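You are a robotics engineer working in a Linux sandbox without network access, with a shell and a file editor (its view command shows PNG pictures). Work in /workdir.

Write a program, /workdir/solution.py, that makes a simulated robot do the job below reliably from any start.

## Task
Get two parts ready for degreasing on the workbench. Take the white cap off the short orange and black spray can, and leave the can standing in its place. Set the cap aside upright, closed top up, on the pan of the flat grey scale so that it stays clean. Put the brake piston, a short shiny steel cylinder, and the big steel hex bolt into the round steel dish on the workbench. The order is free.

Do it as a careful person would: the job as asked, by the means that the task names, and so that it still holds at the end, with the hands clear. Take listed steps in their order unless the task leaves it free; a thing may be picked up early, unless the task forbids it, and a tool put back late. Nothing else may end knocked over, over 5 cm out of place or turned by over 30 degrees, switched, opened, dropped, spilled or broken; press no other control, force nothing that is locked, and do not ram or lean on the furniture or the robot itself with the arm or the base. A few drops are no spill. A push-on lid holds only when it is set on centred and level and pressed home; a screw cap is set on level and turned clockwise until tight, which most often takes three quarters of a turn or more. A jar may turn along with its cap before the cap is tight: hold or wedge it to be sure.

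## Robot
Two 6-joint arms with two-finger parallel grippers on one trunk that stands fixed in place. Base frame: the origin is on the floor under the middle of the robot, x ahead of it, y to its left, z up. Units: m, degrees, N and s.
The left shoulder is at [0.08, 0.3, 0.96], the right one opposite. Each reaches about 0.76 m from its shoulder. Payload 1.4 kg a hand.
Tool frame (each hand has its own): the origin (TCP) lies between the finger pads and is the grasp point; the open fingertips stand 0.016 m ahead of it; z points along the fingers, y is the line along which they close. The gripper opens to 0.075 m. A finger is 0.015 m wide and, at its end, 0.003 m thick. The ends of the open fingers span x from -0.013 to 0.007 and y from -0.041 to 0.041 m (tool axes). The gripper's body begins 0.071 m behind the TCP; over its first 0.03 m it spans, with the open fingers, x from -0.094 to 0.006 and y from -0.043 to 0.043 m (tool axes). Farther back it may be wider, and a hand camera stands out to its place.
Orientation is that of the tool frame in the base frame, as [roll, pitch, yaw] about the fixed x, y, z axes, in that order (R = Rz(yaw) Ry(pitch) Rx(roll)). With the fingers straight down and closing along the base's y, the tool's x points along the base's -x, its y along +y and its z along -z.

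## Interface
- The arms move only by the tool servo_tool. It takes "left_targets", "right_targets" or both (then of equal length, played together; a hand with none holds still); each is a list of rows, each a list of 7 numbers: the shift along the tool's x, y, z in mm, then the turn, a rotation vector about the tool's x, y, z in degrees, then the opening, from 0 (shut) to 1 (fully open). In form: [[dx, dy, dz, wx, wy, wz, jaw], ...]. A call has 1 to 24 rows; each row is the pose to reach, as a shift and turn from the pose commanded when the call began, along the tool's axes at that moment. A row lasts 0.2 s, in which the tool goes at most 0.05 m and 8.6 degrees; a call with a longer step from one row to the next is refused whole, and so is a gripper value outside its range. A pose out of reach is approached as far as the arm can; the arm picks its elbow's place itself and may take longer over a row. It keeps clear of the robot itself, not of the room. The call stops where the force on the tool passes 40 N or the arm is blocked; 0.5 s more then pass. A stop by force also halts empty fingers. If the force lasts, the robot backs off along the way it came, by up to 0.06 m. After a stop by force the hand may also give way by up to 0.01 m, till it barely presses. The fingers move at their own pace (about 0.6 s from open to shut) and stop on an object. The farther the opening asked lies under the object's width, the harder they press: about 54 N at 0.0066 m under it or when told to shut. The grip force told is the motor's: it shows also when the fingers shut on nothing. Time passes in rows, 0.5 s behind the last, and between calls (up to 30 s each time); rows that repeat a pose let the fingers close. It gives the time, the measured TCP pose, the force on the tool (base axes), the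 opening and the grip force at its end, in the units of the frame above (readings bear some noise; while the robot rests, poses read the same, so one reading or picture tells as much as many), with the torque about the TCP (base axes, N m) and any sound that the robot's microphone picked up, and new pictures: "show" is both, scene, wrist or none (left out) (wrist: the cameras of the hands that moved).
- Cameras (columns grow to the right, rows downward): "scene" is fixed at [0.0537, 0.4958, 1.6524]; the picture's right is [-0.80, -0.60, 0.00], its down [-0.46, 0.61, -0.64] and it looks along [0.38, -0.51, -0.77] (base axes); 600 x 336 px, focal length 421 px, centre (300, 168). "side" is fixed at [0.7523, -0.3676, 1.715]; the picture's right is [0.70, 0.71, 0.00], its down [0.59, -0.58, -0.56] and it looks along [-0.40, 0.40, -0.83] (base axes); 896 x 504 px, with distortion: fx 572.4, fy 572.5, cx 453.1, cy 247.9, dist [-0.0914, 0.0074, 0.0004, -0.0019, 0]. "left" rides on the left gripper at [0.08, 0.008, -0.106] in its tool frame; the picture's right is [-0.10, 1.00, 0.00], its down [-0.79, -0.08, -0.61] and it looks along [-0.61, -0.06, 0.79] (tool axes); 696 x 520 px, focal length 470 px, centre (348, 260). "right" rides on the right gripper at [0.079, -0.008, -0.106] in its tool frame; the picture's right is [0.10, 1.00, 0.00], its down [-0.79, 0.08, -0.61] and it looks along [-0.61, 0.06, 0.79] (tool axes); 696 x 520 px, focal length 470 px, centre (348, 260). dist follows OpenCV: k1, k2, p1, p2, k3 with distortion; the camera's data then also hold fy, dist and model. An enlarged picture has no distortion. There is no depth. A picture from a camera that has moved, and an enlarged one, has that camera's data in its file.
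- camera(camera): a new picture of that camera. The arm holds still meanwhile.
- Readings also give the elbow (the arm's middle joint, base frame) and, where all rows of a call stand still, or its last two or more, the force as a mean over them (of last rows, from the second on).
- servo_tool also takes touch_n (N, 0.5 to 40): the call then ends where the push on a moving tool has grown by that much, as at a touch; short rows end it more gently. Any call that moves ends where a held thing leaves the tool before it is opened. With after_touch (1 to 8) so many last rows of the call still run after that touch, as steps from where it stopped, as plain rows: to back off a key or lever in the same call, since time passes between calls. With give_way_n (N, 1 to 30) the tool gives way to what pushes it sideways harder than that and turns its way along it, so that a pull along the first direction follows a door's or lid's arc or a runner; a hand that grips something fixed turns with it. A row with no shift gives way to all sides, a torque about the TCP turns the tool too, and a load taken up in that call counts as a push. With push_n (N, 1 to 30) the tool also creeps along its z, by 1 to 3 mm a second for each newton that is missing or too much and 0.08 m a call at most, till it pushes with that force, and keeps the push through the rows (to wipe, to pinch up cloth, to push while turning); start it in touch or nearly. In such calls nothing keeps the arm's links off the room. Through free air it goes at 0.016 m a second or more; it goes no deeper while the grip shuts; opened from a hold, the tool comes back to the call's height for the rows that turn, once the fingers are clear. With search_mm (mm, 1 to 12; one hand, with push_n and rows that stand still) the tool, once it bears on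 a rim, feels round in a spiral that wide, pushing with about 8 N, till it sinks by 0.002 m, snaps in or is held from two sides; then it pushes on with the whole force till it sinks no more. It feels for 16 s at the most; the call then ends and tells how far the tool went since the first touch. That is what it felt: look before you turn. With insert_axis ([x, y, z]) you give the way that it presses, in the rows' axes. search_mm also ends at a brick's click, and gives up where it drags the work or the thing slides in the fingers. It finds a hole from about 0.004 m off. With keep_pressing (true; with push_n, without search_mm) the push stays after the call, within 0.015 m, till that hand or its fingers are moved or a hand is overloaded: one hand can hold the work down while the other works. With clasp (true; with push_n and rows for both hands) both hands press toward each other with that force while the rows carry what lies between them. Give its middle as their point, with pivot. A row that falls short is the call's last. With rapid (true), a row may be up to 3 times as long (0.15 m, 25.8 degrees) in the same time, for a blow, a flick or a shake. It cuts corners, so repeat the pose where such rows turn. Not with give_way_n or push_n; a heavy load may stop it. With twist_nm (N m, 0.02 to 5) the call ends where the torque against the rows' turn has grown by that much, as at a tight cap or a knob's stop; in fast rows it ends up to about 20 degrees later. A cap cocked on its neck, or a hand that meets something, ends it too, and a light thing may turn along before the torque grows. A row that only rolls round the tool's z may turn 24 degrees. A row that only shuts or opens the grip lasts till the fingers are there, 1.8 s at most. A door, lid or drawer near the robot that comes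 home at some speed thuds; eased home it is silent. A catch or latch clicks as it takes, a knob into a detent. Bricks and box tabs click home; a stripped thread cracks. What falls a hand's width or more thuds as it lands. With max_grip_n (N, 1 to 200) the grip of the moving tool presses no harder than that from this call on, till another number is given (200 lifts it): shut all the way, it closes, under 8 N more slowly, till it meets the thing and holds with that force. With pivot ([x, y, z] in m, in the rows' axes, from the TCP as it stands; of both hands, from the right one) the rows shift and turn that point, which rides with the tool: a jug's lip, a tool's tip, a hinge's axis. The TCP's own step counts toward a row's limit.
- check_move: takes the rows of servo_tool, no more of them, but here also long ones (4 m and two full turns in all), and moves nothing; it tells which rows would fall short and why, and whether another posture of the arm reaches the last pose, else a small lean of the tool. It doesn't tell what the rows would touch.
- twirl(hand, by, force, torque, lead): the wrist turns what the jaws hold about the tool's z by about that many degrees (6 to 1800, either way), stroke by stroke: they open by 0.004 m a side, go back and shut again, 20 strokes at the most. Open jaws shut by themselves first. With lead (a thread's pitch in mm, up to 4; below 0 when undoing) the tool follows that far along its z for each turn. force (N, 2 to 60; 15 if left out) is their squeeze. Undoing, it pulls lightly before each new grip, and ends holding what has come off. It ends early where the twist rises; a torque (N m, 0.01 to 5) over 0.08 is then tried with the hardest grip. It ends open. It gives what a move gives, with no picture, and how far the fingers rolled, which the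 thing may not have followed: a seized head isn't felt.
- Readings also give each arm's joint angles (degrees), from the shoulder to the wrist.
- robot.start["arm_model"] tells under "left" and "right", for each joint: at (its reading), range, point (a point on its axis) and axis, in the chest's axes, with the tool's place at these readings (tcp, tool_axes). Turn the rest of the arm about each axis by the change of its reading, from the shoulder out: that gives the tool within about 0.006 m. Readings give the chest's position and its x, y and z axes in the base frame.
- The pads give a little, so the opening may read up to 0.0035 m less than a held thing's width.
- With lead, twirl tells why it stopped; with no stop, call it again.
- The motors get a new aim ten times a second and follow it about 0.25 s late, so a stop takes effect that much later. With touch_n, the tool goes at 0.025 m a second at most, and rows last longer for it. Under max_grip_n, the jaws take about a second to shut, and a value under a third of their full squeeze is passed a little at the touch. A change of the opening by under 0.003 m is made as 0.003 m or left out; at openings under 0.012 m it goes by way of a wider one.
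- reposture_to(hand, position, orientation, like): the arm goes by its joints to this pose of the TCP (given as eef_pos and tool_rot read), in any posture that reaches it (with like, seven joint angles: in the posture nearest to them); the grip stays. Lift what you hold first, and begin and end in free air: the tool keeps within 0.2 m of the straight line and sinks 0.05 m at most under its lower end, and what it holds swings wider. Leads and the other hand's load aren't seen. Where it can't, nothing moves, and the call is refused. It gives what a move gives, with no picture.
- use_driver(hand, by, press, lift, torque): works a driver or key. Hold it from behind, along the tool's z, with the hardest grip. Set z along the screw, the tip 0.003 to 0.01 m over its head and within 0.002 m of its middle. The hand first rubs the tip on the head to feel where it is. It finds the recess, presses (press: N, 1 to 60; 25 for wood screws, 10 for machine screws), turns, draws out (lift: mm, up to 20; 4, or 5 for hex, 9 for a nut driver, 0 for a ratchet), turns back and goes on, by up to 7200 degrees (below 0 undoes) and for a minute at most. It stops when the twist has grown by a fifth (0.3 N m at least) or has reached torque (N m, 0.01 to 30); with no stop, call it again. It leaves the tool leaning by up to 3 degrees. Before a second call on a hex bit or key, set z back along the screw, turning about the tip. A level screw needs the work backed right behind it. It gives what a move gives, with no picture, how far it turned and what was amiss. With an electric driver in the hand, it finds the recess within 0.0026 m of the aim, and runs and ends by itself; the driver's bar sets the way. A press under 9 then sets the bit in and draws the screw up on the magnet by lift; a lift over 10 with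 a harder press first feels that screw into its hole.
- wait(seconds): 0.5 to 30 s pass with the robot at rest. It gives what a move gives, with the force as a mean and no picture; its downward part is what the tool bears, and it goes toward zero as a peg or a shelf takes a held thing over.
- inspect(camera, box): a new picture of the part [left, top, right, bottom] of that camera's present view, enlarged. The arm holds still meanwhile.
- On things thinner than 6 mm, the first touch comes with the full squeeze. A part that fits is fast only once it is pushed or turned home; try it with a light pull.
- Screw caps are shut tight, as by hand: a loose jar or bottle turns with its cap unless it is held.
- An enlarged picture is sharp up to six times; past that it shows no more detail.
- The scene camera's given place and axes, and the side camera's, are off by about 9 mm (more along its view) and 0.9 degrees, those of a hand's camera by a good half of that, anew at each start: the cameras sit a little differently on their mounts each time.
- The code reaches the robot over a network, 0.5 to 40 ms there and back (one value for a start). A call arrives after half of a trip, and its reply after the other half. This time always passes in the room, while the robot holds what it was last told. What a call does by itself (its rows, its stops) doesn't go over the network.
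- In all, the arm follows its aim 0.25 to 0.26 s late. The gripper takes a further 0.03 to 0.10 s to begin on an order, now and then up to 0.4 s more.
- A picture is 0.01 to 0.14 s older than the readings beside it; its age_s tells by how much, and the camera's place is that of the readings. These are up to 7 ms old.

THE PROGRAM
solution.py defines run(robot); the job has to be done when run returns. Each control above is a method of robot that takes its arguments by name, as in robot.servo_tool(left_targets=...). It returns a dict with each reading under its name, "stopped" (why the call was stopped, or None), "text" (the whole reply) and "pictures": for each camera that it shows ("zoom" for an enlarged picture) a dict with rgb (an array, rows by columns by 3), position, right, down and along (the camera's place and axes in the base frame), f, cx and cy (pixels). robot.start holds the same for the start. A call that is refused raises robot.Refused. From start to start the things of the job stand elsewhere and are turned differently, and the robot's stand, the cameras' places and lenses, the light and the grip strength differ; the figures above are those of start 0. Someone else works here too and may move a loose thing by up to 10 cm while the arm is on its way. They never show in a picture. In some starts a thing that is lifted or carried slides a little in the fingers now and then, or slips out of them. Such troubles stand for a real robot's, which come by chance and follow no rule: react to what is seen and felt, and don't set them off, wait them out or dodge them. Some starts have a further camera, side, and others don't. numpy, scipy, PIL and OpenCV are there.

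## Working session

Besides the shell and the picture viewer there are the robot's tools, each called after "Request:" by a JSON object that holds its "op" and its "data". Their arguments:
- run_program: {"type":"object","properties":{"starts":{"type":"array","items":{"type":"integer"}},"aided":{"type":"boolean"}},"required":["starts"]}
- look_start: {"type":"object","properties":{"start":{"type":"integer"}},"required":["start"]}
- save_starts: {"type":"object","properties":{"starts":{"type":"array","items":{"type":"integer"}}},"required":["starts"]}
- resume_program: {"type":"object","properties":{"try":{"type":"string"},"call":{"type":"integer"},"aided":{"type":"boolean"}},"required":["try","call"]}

Start 0 reads:
time_s: 0.0
left_eef_pos: [0.3072, 0.2984, 0.8851]
left_tool_rot: [-179.9, 0.4, 179.4]
left_force: [0.4, -0.4, -0.8]
left_wrist_torque: [0.0, 0.0, 0.0]
left_grip_width: 0.0749
left_finger_force: 0.1
left_joint angles: [0.4, 7.9, 0.0, 118.3, 53.4, 89.9, -0.3]
left_elbow: [0.1161, 0.2999, 1.2222]
right_eef_pos: [0.3065, -0.3004, 0.8847]
right_tool_rot: [179.6, 0.3, 179.9]
right_force: [-0.7, -0.1, -0.1]
right_wrist_torque: [-0.02, 0.02, -0.03]
right_grip_width: 0.0749
right_finger_force: 0.0
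right_joint angles: [-0.3, 7.9, 0.0, 118.3, 53.5, 89.6, -0.2]
right_elbow: [0.116, -0.3, 1.2211]
chest position: [-0.0001, 0.0, 0.9599]
chest axes: [[1.0, 0.0, 0.0], [0.0, 1.0, 0.0], [0.0, 0.0, 1.0]]
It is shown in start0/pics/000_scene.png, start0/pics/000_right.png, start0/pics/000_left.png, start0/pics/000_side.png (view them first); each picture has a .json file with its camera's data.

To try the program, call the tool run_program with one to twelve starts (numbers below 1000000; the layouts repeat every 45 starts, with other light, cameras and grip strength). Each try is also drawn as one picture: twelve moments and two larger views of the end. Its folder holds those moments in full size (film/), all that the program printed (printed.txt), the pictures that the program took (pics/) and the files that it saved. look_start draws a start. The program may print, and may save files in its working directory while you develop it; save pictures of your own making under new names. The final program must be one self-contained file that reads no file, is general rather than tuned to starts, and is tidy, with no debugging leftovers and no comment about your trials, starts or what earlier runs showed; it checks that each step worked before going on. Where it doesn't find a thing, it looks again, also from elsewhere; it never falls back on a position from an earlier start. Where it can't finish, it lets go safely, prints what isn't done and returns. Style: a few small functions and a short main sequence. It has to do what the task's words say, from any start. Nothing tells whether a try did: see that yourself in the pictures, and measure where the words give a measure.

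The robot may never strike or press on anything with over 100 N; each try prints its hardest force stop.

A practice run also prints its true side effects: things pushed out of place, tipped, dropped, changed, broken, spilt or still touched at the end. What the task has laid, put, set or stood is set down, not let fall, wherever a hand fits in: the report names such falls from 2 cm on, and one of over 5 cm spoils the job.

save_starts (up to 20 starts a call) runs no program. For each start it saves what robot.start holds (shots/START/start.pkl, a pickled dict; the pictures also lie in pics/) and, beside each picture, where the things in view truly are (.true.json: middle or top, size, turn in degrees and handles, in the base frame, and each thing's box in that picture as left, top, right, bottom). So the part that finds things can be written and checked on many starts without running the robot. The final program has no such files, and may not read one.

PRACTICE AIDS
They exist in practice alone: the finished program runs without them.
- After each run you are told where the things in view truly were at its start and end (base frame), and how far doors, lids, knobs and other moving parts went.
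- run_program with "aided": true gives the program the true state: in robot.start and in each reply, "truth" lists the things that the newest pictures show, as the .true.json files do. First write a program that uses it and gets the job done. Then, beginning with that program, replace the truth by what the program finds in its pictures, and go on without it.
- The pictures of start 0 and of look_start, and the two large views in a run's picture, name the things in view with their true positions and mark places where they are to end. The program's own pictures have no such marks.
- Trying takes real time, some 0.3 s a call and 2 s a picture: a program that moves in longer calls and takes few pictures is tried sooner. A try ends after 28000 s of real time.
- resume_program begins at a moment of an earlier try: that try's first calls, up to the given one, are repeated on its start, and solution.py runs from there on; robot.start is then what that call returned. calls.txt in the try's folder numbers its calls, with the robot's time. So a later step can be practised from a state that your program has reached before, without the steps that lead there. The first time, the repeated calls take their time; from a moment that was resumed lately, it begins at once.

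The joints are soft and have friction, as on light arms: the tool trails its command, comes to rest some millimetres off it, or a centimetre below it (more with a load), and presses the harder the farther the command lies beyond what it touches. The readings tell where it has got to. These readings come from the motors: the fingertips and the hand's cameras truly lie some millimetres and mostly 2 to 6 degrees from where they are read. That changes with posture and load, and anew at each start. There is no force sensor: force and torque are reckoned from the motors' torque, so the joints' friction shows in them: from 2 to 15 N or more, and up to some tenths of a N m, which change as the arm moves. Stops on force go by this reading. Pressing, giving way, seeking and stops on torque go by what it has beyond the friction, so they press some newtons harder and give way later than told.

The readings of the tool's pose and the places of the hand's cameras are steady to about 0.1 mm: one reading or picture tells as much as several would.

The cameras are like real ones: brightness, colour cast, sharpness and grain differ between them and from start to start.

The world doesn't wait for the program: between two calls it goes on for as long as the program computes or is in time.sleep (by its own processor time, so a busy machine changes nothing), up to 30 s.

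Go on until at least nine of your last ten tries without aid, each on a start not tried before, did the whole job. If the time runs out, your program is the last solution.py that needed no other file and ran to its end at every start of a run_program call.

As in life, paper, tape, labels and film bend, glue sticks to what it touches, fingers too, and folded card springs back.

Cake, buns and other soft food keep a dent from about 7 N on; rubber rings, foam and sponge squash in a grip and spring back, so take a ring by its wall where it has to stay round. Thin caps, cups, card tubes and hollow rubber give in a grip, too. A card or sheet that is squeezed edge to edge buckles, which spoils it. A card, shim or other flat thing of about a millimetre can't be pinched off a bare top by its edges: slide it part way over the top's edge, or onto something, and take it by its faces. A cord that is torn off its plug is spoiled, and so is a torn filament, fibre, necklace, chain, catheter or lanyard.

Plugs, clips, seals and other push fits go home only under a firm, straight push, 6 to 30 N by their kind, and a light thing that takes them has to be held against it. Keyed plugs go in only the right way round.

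```bash
cd /workdir; ls -laR . | head -50; cat start0/pics/*.json; nproc; free -g; python3 -c "import cv2, scipy, numpy; print(cv2.__version__, scipy.__version__, numpy.__version__)"; pip list 2>/dev/null
```

```text
.:
total 16
drwxr-xr-x  4 agent agent 4096 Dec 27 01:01 .
drwxr-xr-x 22 root  root  4096 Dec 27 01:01 ..
drwxr-xr-x  2 agent agent 4096 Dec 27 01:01 pics
drwxr-xr-x  3 agent agent 4096 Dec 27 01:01 start0

./pics:
total 8
drwxr-xr-x 2 agent agent 4096 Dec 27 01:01 .
drwxr-xr-x 4 agent agent 4096 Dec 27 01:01 ..

./start0:
total 12
drwxr-xr-x 3 agent agent 4096 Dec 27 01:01 .
drwxr-xr-x 4 agent agent 4096 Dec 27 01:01 ..
drwxr-xr-x 2 agent agent 4096 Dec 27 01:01 pics

./start0/pics:
total 1908
drwxr-xr-x 2 agent agent   4096 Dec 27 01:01 .
drwxr-xr-x 3 agent agent   4096 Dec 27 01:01 ..
-rw-r--r-- 1 agent agent    199 Jan  1  1970 000_left.json
-rw-r--r-- 1 agent agent 507436 Jan  1  1970 000_left.png
-rw-r--r-- 1 agent agent    196 Jan  1  1970 000_right.json
-rw-r--r-- 1 agent agent 415859 Jan  1  1970 000_right.png
-rw-r--r-- 1 agent agent    199 Jan  1  1970 000_scene.json
-rw-r--r-- 1 agent agent 333202 Jan  1  1970 000_scene.png
-rw-r--r-- 1 agent agent    275 Jan  1  1970 000_side.json
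-rw-r--r-- 1 agent agent 665140 Jan  1  1970 000_side.png
{"position": [0.2263, 0.3066, 0.9912], "right": [0.1098, 0.994, -0.0028], "down": [0.7805, -0.0845, 0.6194], "along": [0.6154, -0.0702, -0.7851], "f": 470.4, "cx": 348.0, "cy": 260.0, "age_s": 0.038}{"position": [0.2256, -0.309, 0.9909], "right": [-0.0955, 0.9954, 0.0041], "down": [0.7836, 0.0727, 0.617], "along": [0.6139, 0.0621, -0.787], "f": 470.4, "cx": 348.0, "cy": 260.0, "age_s": 0.031}{"position": [0.0537, 0.4958, 1.6524], "right": [-0.8006, -0.5992, 0.0], "down": [-0.4592, 0.6136, -0.6424], "along": [0.3849, -0.5143, -0.7664], "f": 420.9, "cx": 300.0, "cy": 168.0, "age_s": 0.025}{"position": [0.7523, -0.3676, 1.715], "right": [0.7013, 0.7128, 0.0], "down": [0.5888, -0.5793, -0.5637], "along": [-0.4018, 0.3953, -0.826], "f": 572.4, "cx": 453.1, "cy": 247.9, "fy": 572.5, "dist": [-0.0914, 0.0074, 0.0004, -0.0019, 0], "model": "radial", "age_s": 0.037}2
               total        used        free      shared  buff/cache   available
Mem:               3           0           3           0           0           3
Swap:              0           0           0
4.12.0 1.16.1 2.3.5
```

View /workdir/start0/pics/000_scene.png

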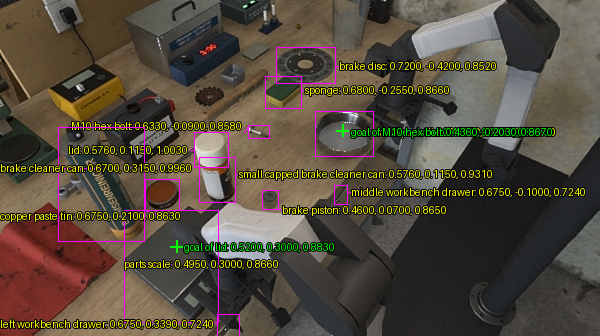

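View /workdir/start0/pics/000_side.png

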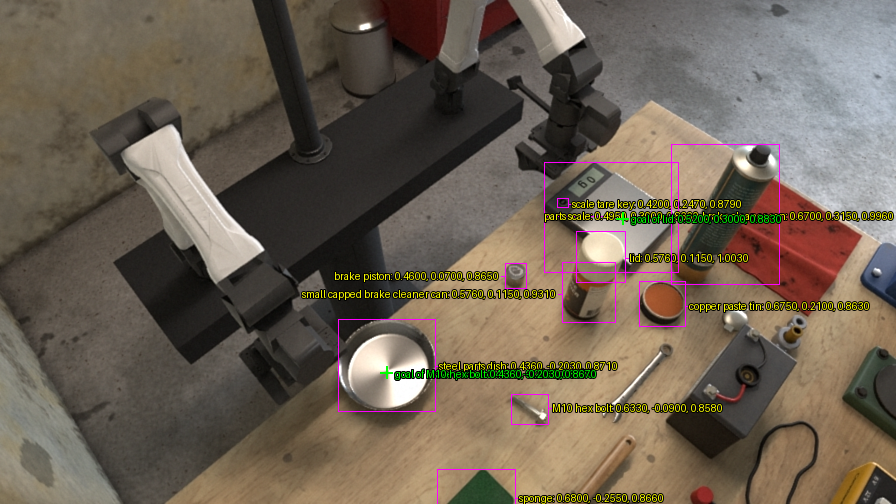

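View /workdir/start0/pics/000_left.png

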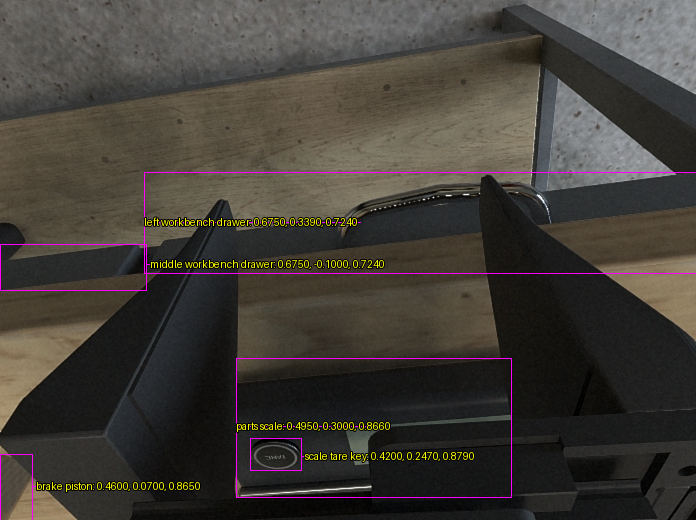

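View /workdir/start0/pics/000_right.png

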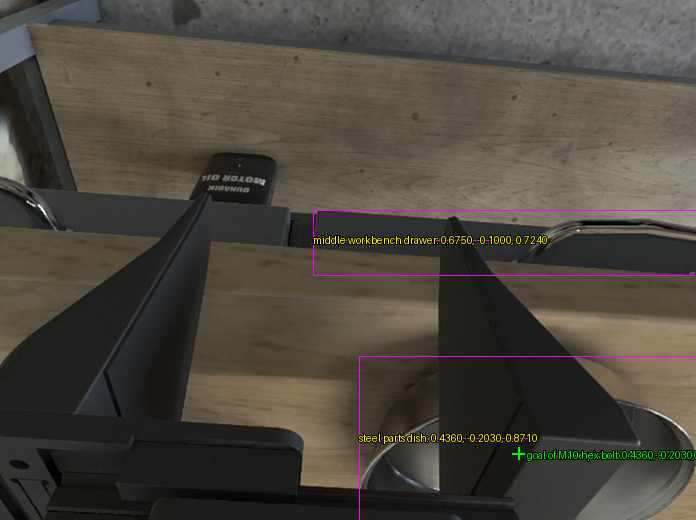

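Request:
{"op": "save_starts", "data": {"starts": [0,1,2,3,4,5,6,7,8,9,10,11,12,13,14,15,16,17,18,19]}}

```text
shots/0: start.pkl, pics/000_scene.true.json, pics/000_right.true.json, pics/000_left.true.json, pics/000_side.true.json
shots/1: start.pkl, pics/000_scene.true.json, pics/000_right.true.json, pics/000_left.true.json, pics/000_side.true.json
shots/2: start.pkl, pics/000_scene.true.json, pics/000_right.true.json, pics/000_left.true.json, pics/000_side.true.json
shots/3: start.pkl, pics/000_scene.true.json, pics/000_right.true.json, pics/000_left.true.json, pics/000_side.true.json
shots/4: start.pkl, pics/000_scene.true.json, pics/000_right.true.json, pics/000_left.true.json, pics/000_side.true.json
shots/5: start.pkl, pics/000_scene.true.json, pics/000_right.true.json, pics/000_left.true.json, pics/000_side.true.json
shots/6: start.pkl, pics/000_scene.true.json, pics/000_right.true.json, pics/000_left.true.json, pics/000_side.true.json
shots/7: start.pkl, pics/000_scene.true.json, pics/000_right.true.json, pics/000_left.true.json, pics/000_side.true.json
shots/8: start.pkl, pics/000_scene.true.json, pics/000_right.true.json, pics/000_left.true.json, pics/000_side.true.json
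shots/9: start.pkl, pics/000_scene.true.json, pics/000_right.true.json, pics/000_left.true.json, pics/000_side.true.json
shots/10: start.pkl, pics/000_scene.true.json, pics/000_right.true.json, pics/000_left.true.json, pics/000_side.true.json
shots/11: start.pkl, pics/000_scene.true.json, pics/000_right.true.json, pics/000_left.true.json, pics/000_side.true.json
shots/12: start.pkl, pics/000_scene.true.json, pics/000_right.true.json, pics/000_left.true.json, pics/000_side.true.json
shots/13: start.pkl, pics/000_scene.true.json, pics/000_right.true.json, pics/000_left.true.json, pics/000_side.true.json
shots/14: start.pkl, pics/000_scene.true.json, pics/000_right.true.json, pics/000_left.true.json, pics/000_side.true.json
shots/15: start.pkl, pics/000_scene.true.json, pics/000_right.true.json, pics/000_left.true.json, pics/000_side.true.json
shots/16: start.pkl, pics/000_scene.true.json, pics/000_right.true.json, pics/000_left.true.json, pics/000_side.true.json
shots/17: start.pkl, pics/000_scene.true.json, pics/000_right.true.json, pics/000_left.true.json, pics/000_side.true.json
shots/18: start.pkl, pics/000_scene.true.json, pics/000_right.true.json, pics/000_left.true.json, pics/000_side.true.json
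shots/19: start.pkl, pics/000_scene.true.json, pics/000_right.true.json, pics/000_left.true.json, pics/000_side.true.json
```

```bash
cd /workdir; ls shots/0 shots/0/pics; cat shots/0/pics/000_scene.true.json; echo; cat shots/0/pics/000_side.true.json; python3 -c "
import pickle
d=pickle.load(open('shots/0/start.pkl','rb'))
for k,v in d.items():
    if k=='pictures':
        for c,p in v.items(): print(c,{a:(b if a!='rgb' else b.shape) for a,b in p.items()})
    else: print(k,repr(v))
"
```

```text
shots/0:
pics
start.pkl

shots/0/pics:
000_left.json
000_left.png
000_left.true.json
000_right.json
000_right.png
000_right.true.json
000_scene.json
000_scene.png
000_scene.true.json
000_side.json
000_side.png
000_side.true.json
{"time_s": 0.0, "things": [{"name": "small capped brake cleaner can", "centre": [0.576, 0.115, 0.931], "size": [0.066, 0.066, 0.162], "yaw": -48.0, "tilt": 0, "foot_top_z": [0.85, 1.011], "box": [199, 157, 235, 202]}, {"name": "lid", "centre": [0.576, 0.115, 1.003], "size": [0.066, 0.066, 0.046], "yaw": -48.0, "tilt": 0, "foot_top_z": [0.98, 1.026], "box": [194, 132, 228, 167]}, {"name": "scale pan", "top": [0.52, 0.3, 0.883], "size": [0.15, 0.144], "yaw": -90.0}, {"name": "brake piston", "centre": [0.46, 0.07, 0.865], "size": [0.034, 0.034, 0.03], "yaw": -116.0, "tilt": 0, "foot_top_z": [0.85, 0.88], "box": [262, 190, 278, 209]}, {"name": "steel parts dish", "centre": [0.436, -0.203, 0.871], "size": [0.15, 0.146, 0.042], "yaw": -1.0, "tilt": 0, "foot_top_z": [0.85, 0.892], "box": [315, 111, 373, 156]}, {"name": "M10 hex bolt", "centre": [0.633, -0.09, 0.858], "size": [0.06, 0.018, 0.016], "yaw": -172.0, "tilt": 0, "foot_top_z": [0.85, 0.866], "box": [248, 125, 269, 138]}, {"name": "scale tare key", "centre": [0.42, 0.247, 0.879], "handles": [[0.42,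 0.247, 0.88]], "moves": "slides", "axis": [0.0, 0.0, -1.0], "now": -0.0, "shut_open": [0.0, 0.002]}, {"name": "parts scale", "centre": [0.495, 0.3, 0.866], "size": [0.16, 0.2, 0.033], "yaw": -90.0, "tilt": 0, "foot_top_z": [0.85, 0.883], "box": [124, 210, 218, 322]}, {"name": "sponge", "centre": [0.68, -0.255, 0.866], "corners": [[0.71, -0.3, 0.853], [0.71, -0.21, 0.853], [0.65, -0.21, 0.853], [0.65, -0.3, 0.879]], "top_z": 0.882, "box": [265, 76, 301, 108]}, {"name": "copper paste tin", "centre": [0.675, 0.21, 0.863], "size": [0.069, 0.072, 0.026], "yaw": -90.0, "tilt": 0, "foot_top_z": [0.85, 0.876], "box": [145, 179, 179, 210]}, {"name": "brake cleaner can", "centre": [0.67, 0.315, 0.996], "size": [0.065, 0.065, 0.292], "yaw": -90.0, "tilt": 0, "foot_top_z": [0.85, 1.142], "box": [58, 127, 144, 241]}, {"name": "left workbench drawer", "centre": [0.675, 0.339, 0.724], "handles": [[0.376, 0.339, 0.748]], "moves": "slides", "axis": [-1.0, 0.0, 0.0], "now": 0.0, "shut_open": [0.0, 0.685], "box": [217, 314, 239, 336]}, {"name": "brake disc", "centre": [0.72, -0.42, 0.852], "size": [0.19, 0.19, 0.005], "yaw": -90.0, "tilt": 0, "foot_top_z": [0.85, 0.855], "box": [276, 47, 335, 83]}, {"name": "middle workbench drawer", "centre": [0.675, -0.1, 0.724], "handles": [[0.376, -0.1, 0.748]], "moves": "slides", "axis": [-1.0, 0.0, 0.0], "now": 0.0, "shut_open": [0.0, 0.685], "box": [334, 185, 347, 204]}]}
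{"time_s": 0.0, "things": [{"name": "small capped brake cleaner can", "centre": [0.576, 0.115, 0.931], "size": [0.066, 0.066, 0.162], "yaw": -48.0, "tilt": 0, "foot_top_z": [0.85, 1.011], "box": [562, 262, 615, 322]}, {"name": "lid", "centre": [0.576, 0.115, 1.003], "size": [0.066, 0.066, 0.046], "yaw": -48.0, "tilt": 0, "foot_top_z": [0.98, 1.026], "box": [576, 231, 625, 282]}, {"name": "scale pan", "top": [0.52, 0.3, 0.883], "size": [0.15, 0.144], "yaw": -90.0}, {"name": "brake piston", "centre": [0.46, 0.07, 0.865], "size": [0.034, 0.034, 0.03], "yaw": -116.0, "tilt": 0, "foot_top_z": [0.85, 0.88], "box": [505, 263, 526, 288]}, {"name": "steel parts dish", "centre": [0.436, -0.203, 0.871], "size": [0.15, 0.146, 0.042], "yaw": -1.0, "tilt": 0, "foot_top_z": [0.85, 0.892], "box": [338, 319, 435, 411]}, {"name": "M10 hex bolt", "centre": [0.633, -0.09, 0.858], "size": [0.06, 0.018, 0.016], "yaw": -172.0, "tilt": 0, "foot_top_z": [0.85, 0.866], "box": [511, 394, 548, 424]}, {"name": "scale tare key", "centre": [0.42, 0.247, 0.879], "handles": [[0.42, 0.247, 0.88]], "moves": "slides", "axis": [0.0, 0.0, -1.0], "now": -0.0, "shut_open": [0.0, 0.002], "box": [557, 198, 568, 207]}, {"name": "parts scale", "centre": [0.495, 0.3, 0.866], "size": [0.16, 0.2, 0.033], "yaw": -90.0, "tilt": 0, "foot_top_z": [0.85, 0.883], "box": [544, 162, 678, 272]}, {"name": "sponge", "centre": [0.68, -0.255, 0.866], "corners": [[0.71, -0.3, 0.853], [0.71, -0.21, 0.853], [0.65, -0.21, 0.853], [0.65, -0.3, 0.879]], "top_z": 0.882, "box": [437, 469, 515, 522]}, {"name": "copper paste tin", "centre": [0.675, 0.21, 0.863], "size": [0.069, 0.072, 0.026], "yaw": -90.0, "tilt": 0, "foot_top_z": [0.85, 0.876], "box": [639, 281, 685, 326]}, {"name": "brake cleaner can", "centre": [0.67, 0.315, 0.996], "size":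 [0.065, 0.065, 0.292], "yaw": -90.0, "tilt": 0, "foot_top_z": [0.85, 1.142], "box": [671, 144, 779, 284]}, {"name": "left workbench drawer", "centre": [0.675, 0.339, 0.724], "handles": [[0.376, 0.339, 0.748]], "moves": "slides", "axis": [-1.0, 0.0, 0.0], "now": 0.0, "shut_open": [0.0, 0.685]}, {"name": "brake disc", "centre": [0.72, -0.42, 0.852], "size": [0.19, 0.19, 0.005], "yaw": -90.0, "tilt": 0, "foot_top_z": [0.85, 0.855]}, {"name": "middle workbench drawer", "centre": [0.675, -0.1, 0.724], "handles": [[0.376, -0.1, 0.748]], "moves": "slides", "axis": [-1.0, 0.0, 0.0], "now": 0.0, "shut_open": [0.0, 0.685]}]}stopped None
text 'time_s: 0.0\nleft_eef_pos: [0.3072, 0.2984, 0.8851]\nleft_tool_rot: [-179.9, 0.4, 179.4]\nleft_force: [0.4, -0.4, -0.8]\nleft_wrist_torque: [0.0, 0.0, 0.0]\nleft_grip_width: 0.0749\nleft_finger_force: 0.1\nleft_joint angles: [0.4, 7.9, 0.0, 118.3, 53.4, 89.9, -0.3]\nleft_elbow: [0.1161, 0.2999, 1.2222]\nright_eef_pos: [0.3065, -0.3004, 0.8847]\nright_tool_rot: [179.6, 0.3, 179.9]\nright_force: [-0.7, -0.1, -0.1]\nright_wrist_torque: [-0.02, 0.02, -0.03]\nright_grip_width: 0.0749\nright_finger_force: 0.0\nright_joint angles: [-0.3, 7.9, 0.0, 118.3, 53.5, 89.6, -0.2]\nright_elbow: [0.116, -0.3, 1.2211]\nchest position: [-0.0001, 0.0, 0.9599]\nchest axes: [[1.0, 0.0, 0.0], [0.0, 1.0, 0.0], [0.0, 0.0, 1.0]]'
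time_s 0.0
left_eef_pos [0.3072, 0.2984, 0.8851]
left_tool_rot [-179.9, 0.4, 179.4]
left_force [0.4, -0.4, -0.8]
left_wrist_torque [0.0, 0.0, 0.0]
left_grip_width 0.0749
left_finger_force 0.1
left_joint angles [0.4, 7.9, 0.0, 118.3, 53.4, 89.9, -0.3]
left_elbow [0.1161, 0.2999, 1.2222]
right_eef_pos [0.3065, -0.3004, 0.8847]
right_tool_rot [179.6, 0.3, 179.9]
right_force [-0.7, -0.1, -0.1]
right_wrist_torque [-0.02, 0.02, -0.03]
right_grip_width 0.0749
right_finger_force 0.0
right_joint angles [-0.3, 7.9, 0.0, 118.3, 53.5, 89.6, -0.2]
right_elbow [0.116, -0.3, 1.2211]
chest position [-0.0001, 0.0, 0.9599]
chest axes [[1.0, 0.0, 0.0], [0.0, 1.0, 0.0], [0.0, 0.0, 1.0]]
scene {'position': array([0.0537, 0.4958, 1.6524]), 'right': array([-0.8006, -0.5992,  0.    ]), 'down': array([-0.4592,  0.6136, -0.6424]), 'along': array([ 0.3849, -0.5143, -0.7664]), 'f': 420.9, 'cx': 300.0, 'cy': 168.0, 'age_s': 0.025, 'rgb': (336, 600, 3)}
right {'position': array([ 0.2256, -0.309 ,  0.9909]), 'right': array([-0.0955,  0.9954,  0.0041]), 'down': array([0.7836, 0.0727, 0.617 ]), 'along': array([ 0.6139,  0.0621, -0.787 ]), 'f': 470.4, 'cx': 348.0, 'cy': 260.0, 'age_s': 0.031, 'rgb': (520, 696, 3)}
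left {'position': array([0.2263, 0.3066, 0.9912]), 'right': array([ 0.1098,  0.994 , -0.0028]), 'down': array([ 0.7805, -0.0845,  0.6194]), 'along': array([ 0.6154, -0.0702, -0.7851]), 'f': 470.4, 'cx': 348.0, 'cy': 260.0, 'age_s': 0.038, 'rgb': (520, 696, 3)}
side {'position': array([ 0.7523, -0.3676,  1.715 ]), 'right': array([0.7013, 0.7128, 0.    ]), 'down': array([ 0.5888, -0.5793, -0.5637]), 'along': array([-0.4018,  0.3953, -0.826 ]), 'f': 572.4, 'cx': 453.1, 'cy': 247.9, 'fy': 572.5, 'dist': array([-0.0914,  0.0074,  0.0004, -0.0019,  0.    ]), 'model': 'radial', 'age_s': 0.037, 'rgb': (504, 896, 3)}
arm_model {'left': {'at': [0.35, 7.85, 0.0, 118.26, 53.45, 89.88, -0.29], 'range': [[-148.0, 173.0], [-88.0, 118.0], [0.0, 0.0], [2.0, 175.0], [-88.0, 88.0], [2.0, 178.0], [-118.0, 118.0]], 'point': [[0.06, 0.3, -0.0409], [0.08, 0.2999, 0.0], [0.08, 0.2999, 0.0], [0.1161, 0.2996, 0.2615], [0.3493, 0.2982, 0.1656], [0.3894, 0.298, 0.0919], [0.3502, 0.2981, 0.0563]], 'axis': [[0.0, 0.0, -1.0], [0.0061, 1.0, 0.0], [0.0, 0.0, 0.0], [0.0061, 1.0, 0.0], [0.0061, 1.0, 0.0], [1.0, -0.0061, 0.0077], [-0.0076, 0.0022, 1.0]], 'slides': [False, False, False, False, False, False, False], 'tcp': [0.3072, 0.2984, -0.075], 'tool_axes': [[-0.9999, 0.0112, -0.0077], [0.0112, 0.9999, -0.0021], [0.0076, -0.0022, -1.0]]}, 'right': {'at': [-0.29, 7.93, 0.0, 118.3, 53.51, 89.65, -0.24], 'range': [[-148.0, 173.0], [-88.0, 118.0], [0.0, 0.0], [2.0, 175.0], [-88.0, 88.0], [2.0, 178.0], [-118.0, 118.0]], 'point': [[0.06, -0.3, -0.0409], [0.08, -0.3001, 0.0], [0.08, -0.3001, 0.0], [0.1164, -0.3003, 0.2615], [0.3495, -0.3014, 0.1651], [0.3893, -0.3017, 0.0912], [0.35, -0.3013, 0.0558]], 'axis': [[0.0, 0.0, 1.0], [0.0051, 1.0, 0.0], [0.0, 0.0, 0.0], [0.0051, 1.0, 0.0], [0.0051, 1.0, 0.0], [-1.0,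 0.0051, -0.0045], [0.0046, 0.0062, -1.0]], 'slides': [False, False, False, False, False, False, False], 'tcp': [0.3066, -0.3004, -0.0754], 'tool_axes': [[-1.0, 0.0009, -0.0046], [0.0009, 1.0, 0.0062], [0.0046, 0.0062, -1.0]]}}
```

Request:
{"op": "save_starts", "data": {"starts": [20,21,22,23,24,25,26,27,28,29]}}

```text
shots/20: start.pkl, pics/000_scene.true.json, pics/000_right.true.json, pics/000_left.true.json, pics/000_side.true.json
shots/21: start.pkl, pics/000_scene.true.json, pics/000_right.true.json, pics/000_left.true.json, pics/000_side.true.json
shots/22: start.pkl, pics/000_scene.true.json, pics/000_right.true.json, pics/000_left.true.json, pics/000_side.true.json
shots/23: start.pkl, pics/000_scene.true.json, pics/000_right.true.json, pics/000_left.true.json, pics/000_side.true.json
shots/24: start.pkl, pics/000_scene.true.json, pics/000_right.true.json, pics/000_left.true.json, pics/000_side.true.json
shots/25: start.pkl, pics/000_scene.true.json, pics/000_right.true.json, pics/000_left.true.json, pics/000_side.true.json
shots/26: start.pkl, pics/000_scene.true.json, pics/000_right.true.json, pics/000_left.true.json, pics/000_side.true.json
shots/27: start.pkl, pics/000_scene.true.json, pics/000_right.true.json, pics/000_left.true.json, pics/000_side.true.json
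shots/28: start.pkl, pics/000_scene.true.json, pics/000_right.true.json, pics/000_left.true.json, pics/000_side.true.json
shots/29: start.pkl, pics/000_scene.true.json, pics/000_right.true.json, pics/000_left.true.json, pics/000_side.true.json
```

```bash
cd /workdir; mkdir -p dev; cat > dev/common.py <<'E'
import pickle, json, glob, os, numpy as np, cv2
def load(s):
    return pickle.load(open(f'/workdir/shots/{s}/start.pkl','rb'))
def truth(s):
    T={}
    for f in glob.glob(f'/workdir/shots/{s}/pics/*.true.json'):
        for t in json.load(open(f))['things']: T.setdefault(t['name'],t)
    return T
def starts():
    return sorted(int(x) for x in os.listdir('/workdir/shots'))
def sheet(ims,cols,name):
    h=max(i.shape[0] for i in ims); w=max(i.shape[1] for i in ims)
    rows=(len(ims)+cols-1)//cols
    S=np.zeros((rows*h,cols*w,3),np.uint8)
    for k,i in enumerate(ims):
        S[k//cols*h:k//cols*h+i.shape[0],k%cols*w:k%cols*w+i.shape[1]]=i
    cv2.imwrite(name,S[...,::-1])
E
cd dev; python3 -c "
from common import *
for s in starts():
    d=load(s);T=truth(s)
    f=lambda n:(T[n].get('centre') or T[n].get('top')) if n in T else None
    print(s,'side' in d['pictures'],d['pictures']['scene']['position'],d['pictures']['scene']['rgb'].shape,d['pictures']['scene']['f'],d['left_eef_pos'],'can',f('small capped brake cleaner can'),'pan',f('scale pan'),T.get('scale pan',{}).get('yaw'),'pis',f('brake piston'),'dish',f('steel parts dish'),'bolt',f('M10 hex bolt'),T.get('M10 hex bolt',{}).get('yaw'))
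ims=[load(s)['pictures']['scene']['rgb'] for s in range(12)]
sheet(ims,3,'a.png')
"
```

```text
0 True [0.0537 0.4958 1.6524] (336, 600, 3) 420.9 [0.3072, 0.2984, 0.8851] can [0.576, 0.115, 0.931] pan [0.52, 0.3, 0.883] -90.0 pis [0.46, 0.07, 0.865] dish [0.436, -0.203, 0.871] bolt [0.633, -0.09, 0.858] -172.0
1 True [ 0.9267 -0.449   1.5457] (336, 600, 3) 400.9 [0.3058, 0.3026, 0.8843] can [0.601, -0.002, 0.931] pan [0.52, 0.2, 0.883] -90.0 pis [0.401, -0.083, 0.865] dish [0.46, -0.225, 0.871] bolt [0.663, -0.135, 0.858] -124.0
2 True [0.5102 0.5218 1.748 ] (336, 600, 3) 360.7 [0.3053, 0.3024, 0.8847] can [0.534, 0.021, 0.931] pan [0.52, 0.3, 0.883] -90.0 pis [0.423, 0.042, 0.865] dish [0.508, -0.222, 0.871] bolt [0.662, -0.007, 0.858] -128.0
3 True [ 1.0859 -0.1227  1.6022] (336, 600, 3) 447.7 [0.3045, 0.2976, 0.8898] can [0.6, -0.024, 0.931] pan [0.52, 0.25, 0.883] -90.0 pis [0.394, 0.023, 0.865] dish [0.52, -0.265, 0.871] bolt [0.649, -0.207, 0.858] -84.0
4 True [ 1.0873 -0.2021  1.6106] (336, 600, 3) 397.5 [0.3977, 0.2991, 0.8848] can [0.487, 0.115, 0.931] pan [0.57, 0.25, 0.883] -90.0 pis [0.612, -0.005, 0.865] dish [0.529, -0.265, 0.871] bolt [0.611, -0.087, 0.858] 50.0
5 True [ 0.9374 -0.0266  1.6983] (336, 600, 3) 445.6 [0.308, 0.2979, 0.8846] can [0.452, 0.1, 0.931] pan [0.47, 0.25, 0.883] -90.0 pis [0.569, -0.06, 0.865] dish [0.41, -0.272, 0.871] bolt [0.446, -0.116, 0.858] -147.0
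6 True [ 1.0641 -0.0255  1.6325] (336, 600, 3) 437.7 [0.3048, 0.2988, 0.8841] can [0.479, 0.067, 0.931] pan [0.47, 0.25, 0.883] -90.0 pis [0.337, -0.116, 0.865] dish [0.48, -0.264, 0.871] bolt [0.629, -0.131, 0.858] 113.0
7 True [ 0.8372 -0.6723  1.504 ] (336, 600, 3) 345.3 [0.3972, 0.3028, 0.8853] can [0.474, 0.077, 0.931] pan [0.57, 0.25, 0.883] -90.0 pis [0.581, -0.06, 0.865] dish [0.491, -0.298, 0.871] bolt [0.726, -0.071, 0.858] 107.0
8 True [ 0.7945 -0.4354  1.704 ] (336, 600, 3) 356.2 [0.3061, 0.3001, 0.8856] can [0.526, 0.035, 0.931] pan [0.47, 0.25, 0.883] -90.0 pis [0.502, -0.133, 0.865] dish [0.456, -0.306, 0.871] bolt [0.645, -0.119, 0.858] 15.0
9 True [ 0.7047 -0.3383  1.7451] (336, 600, 3) 369.1 [0.3072, 0.3014, 0.8841] can [0.466, 0.049, 0.931] pan [0.52, 0.3, 0.883] -90.0 pis [0.578, -0.106, 0.865] dish [0.454, -0.228, 0.871] bolt [0.538, -0.048, 0.858] 17.0
10 True [ 1.0995 -0.3561  1.4946] (336, 600, 3) 356.8 [0.3977, 0.301, 0.8845] can [0.49, 0.118, 0.931] pan [0.57, 0.25, 0.883] -90.0 pis [0.627, -0.032, 0.865] dish [0.532, -0.215, 0.871] bolt [0.744, -0.132, 0.858] 96.0
11 True [ 1.3004 -0.4733  1.6501] (336, 600, 3) 461.6 [0.3088, 0.3026, 0.8855] can [0.423, -0.044, 0.931] pan [0.47, 0.25, 0.883] -90.0 pis [0.365, 0.047, 0.865] dish [0.487, -0.213, 0.871] bolt [0.524, -0.062, 0.858] -48.0
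12 True [ 1.0229 -0.206   1.6224] (336, 600, 3) 401.8 [0.3058, 0.2987, 0.8843] can [0.538, -0.069, 0.931] pan [0.47, 0.25, 0.883] -90.0 pis [0.356, -0.107, 0.865] dish [0.456, -0.247, 0.871] bolt [0.653, -0.146, 0.858] -24.0
13 True [0.1071 0.397  1.7029] (336, 600, 3) 461.6 [0.3059, 0.3004, 0.8846] can [0.554, 0.058, 0.931] pan [0.52, 0.2, 0.883] -90.0 pis [0.482, -0.05, 0.865] dish [0.441, -0.287, 0.871] bolt [0.635, -0.132, 0.858] -159.0
14 True [0.6148 0.4827 1.6856] (336, 600, 3) 430.2 [0.3068, 0.2982, 0.8865] can [0.441, -0.065, 0.931] pan [0.47, 0.2, 0.883] -90.0 pis [0.408, 0.025, 0.865] dish [0.424, -0.305, 0.871] bolt [0.631, -0.271, 0.858] -11.0
15 True [0.9191 0.2053 1.7563] (336, 600, 3) 461.6 [0.3064, 0.3023, 0.8846] can [0.554, 0.055, 0.931] pan [0.52, 0.3, 0.883] -90.0 pis [0.395, -0.011, 0.865] dish [0.511, -0.255, 0.871] bolt [0.586, -0.027, 0.858] -147.0
16 True [1.2857 0.1131 1.8598] (336, 600, 3) 461.6 [0.3092, 0.3005, 0.886] can [0.586, 0.044, 0.931] pan [0.47, 0.25, 0.883] -90.0 pis [0.528, -0.075, 0.865] dish [0.494, -0.232, 0.871] bolt [0.6, -0.043, 0.858] -146.0
17 True [ 1.1575 -0.0935  1.5789] (336, 600, 3) 448.1 [0.3993, 0.2974, 0.8871] can [0.693, 0.114, 0.931] pan [0.62, 0.3, 0.883] -90.0 pis [0.555, 0.123, 0.865] dish [0.528, -0.219, 0.871] bolt [0.721, -0.027, 0.858] -35.0
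18 True [0.149  0.4931 1.7236] (336, 600, 3) 394.3 [0.3028, 0.3013, 0.889] can [0.471, 0.056, 0.931] pan [0.52, 0.3, 0.883] -90.0 pis [0.418, -0.056, 0.865] dish [0.45, -0.241, 0.871] bolt [0.594, -0.09, 0.858] 165.0
19 True [0.7211 0.7654 1.8614] (336, 600, 3) 461.6 [0.3051, 0.3023, 0.8851] can [0.553, 0.008, 0.931] pan [0.47, 0.2, 0.883] -90.0 pis [0.426, 0.028, 0.865] dish [0.415, -0.235, 0.871] bolt [0.57, -0.101, 0.858] 109.0
20 True [0.3365 0.6853 1.5531] (336, 600, 3) 391.0 [0.3046, 0.2983, 0.8852] can [0.531, 0.102, 0.931] pan [0.52, 0.3, 0.883] -90.0 pis [0.428, -0.115, 0.865] dish [0.596, -0.086, 0.871] bolt [0.659, 0.04, 0.858] 138.0
21 True [0.5627 0.7025 1.5317] (336, 600, 3) 385.1 [0.3056, 0.3007, 0.8857] can [0.499, 0.047, 0.931] pan [0.47, 0.3, 0.883] -90.0 pis [0.4, -0.096, 0.865] dish [0.412, -0.231, 0.871] bolt [0.611, -0.089, 0.858] -13.0
22 True [ 0.9474 -0.2738  1.6484] (336, 600, 3) 384.8 [0.3064, 0.3003, 0.8853] can [0.598, 0.056, 0.931] pan [0.52, 0.25, 0.883] -90.0 pis [0.482, 0.035, 0.865] dish [0.469, -0.194, 0.871] bolt [0.636, -0.224, 0.858] 171.0
23 True [0.1611 0.539  1.6185] (336, 600, 3) 384.8 [0.3979, 0.2986, 0.8852] can [0.559, 0.097, 0.931] pan [0.67, 0.25, 0.883] -90.0 pis [0.532, -0.137, 0.865] dish [0.705, -0.218, 0.871] bolt [0.689, -0.082, 0.858] 107.0
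24 True [0.681  0.8862 1.8185] (336, 600, 3) 461.6 [0.3075, 0.3029, 0.8865] can [0.574, -0.023, 0.931] pan [0.47, 0.3, 0.883] -90.0 pis [0.365, -0.048, 0.865] dish [0.375, -0.227, 0.871] bolt [0.642, -0.144, 0.858] 27.0
25 True [ 0.464  -0.7238  1.5753] (336, 600, 3) 347.6 [0.306, 0.3004, 0.8856] can [0.54, 0.056, 0.931] pan [0.47, 0.25, 0.883] -90.0 pis [0.357, 0.046, 0.865] dish [0.457, -0.29, 0.871] bolt [0.5, -0.111, 0.858] 59.0
26 True [0.5115 0.6116 1.5873] (336, 600, 3) 358.1 [0.3067, 0.3, 0.8848] can [0.437, 0.041, 0.931] pan [0.52, 0.25, 0.883] -90.0 pis [0.588, -0.027, 0.865] dish [0.421, -0.279, 0.871] bolt [0.679, -0.134, 0.858] -21.0
27 True [0.3328 0.6486 2.0243] (336, 600, 3) 461.6 [0.306, 0.2999, 0.8866] can [0.478, -0.038, 0.931] pan [0.47, 0.2, 0.883] -90.0 pis [0.406, -0.139, 0.865] dish [0.429, -0.297, 0.871] bolt [0.622, -0.19, 0.858] 19.0
28 True [ 0.842  -0.369   1.7209] (336, 600, 3) 426.5 [0.3056, 0.3028, 0.8852] can [0.649, 0.025, 0.931] pan [0.52, 0.3, 0.883] -90.0 pis [0.413, 0.03, 0.865] dish [0.475, -0.245, 0.871] bolt [0.659, -0.147, 0.858] 95.0
29 True [ 0.7773 -0.311   1.7603] (336, 600, 3) 354.0 [0.305, 0.2981, 0.8872] can [0.532, 0.229, 0.931] pan [0.52, 0.4, 0.883] -90.0 pis [0.446, 0.191, 0.865] dish [0.539, -0.191, 0.871] bolt [0.618, -0.059, 0.858] -147.0
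```

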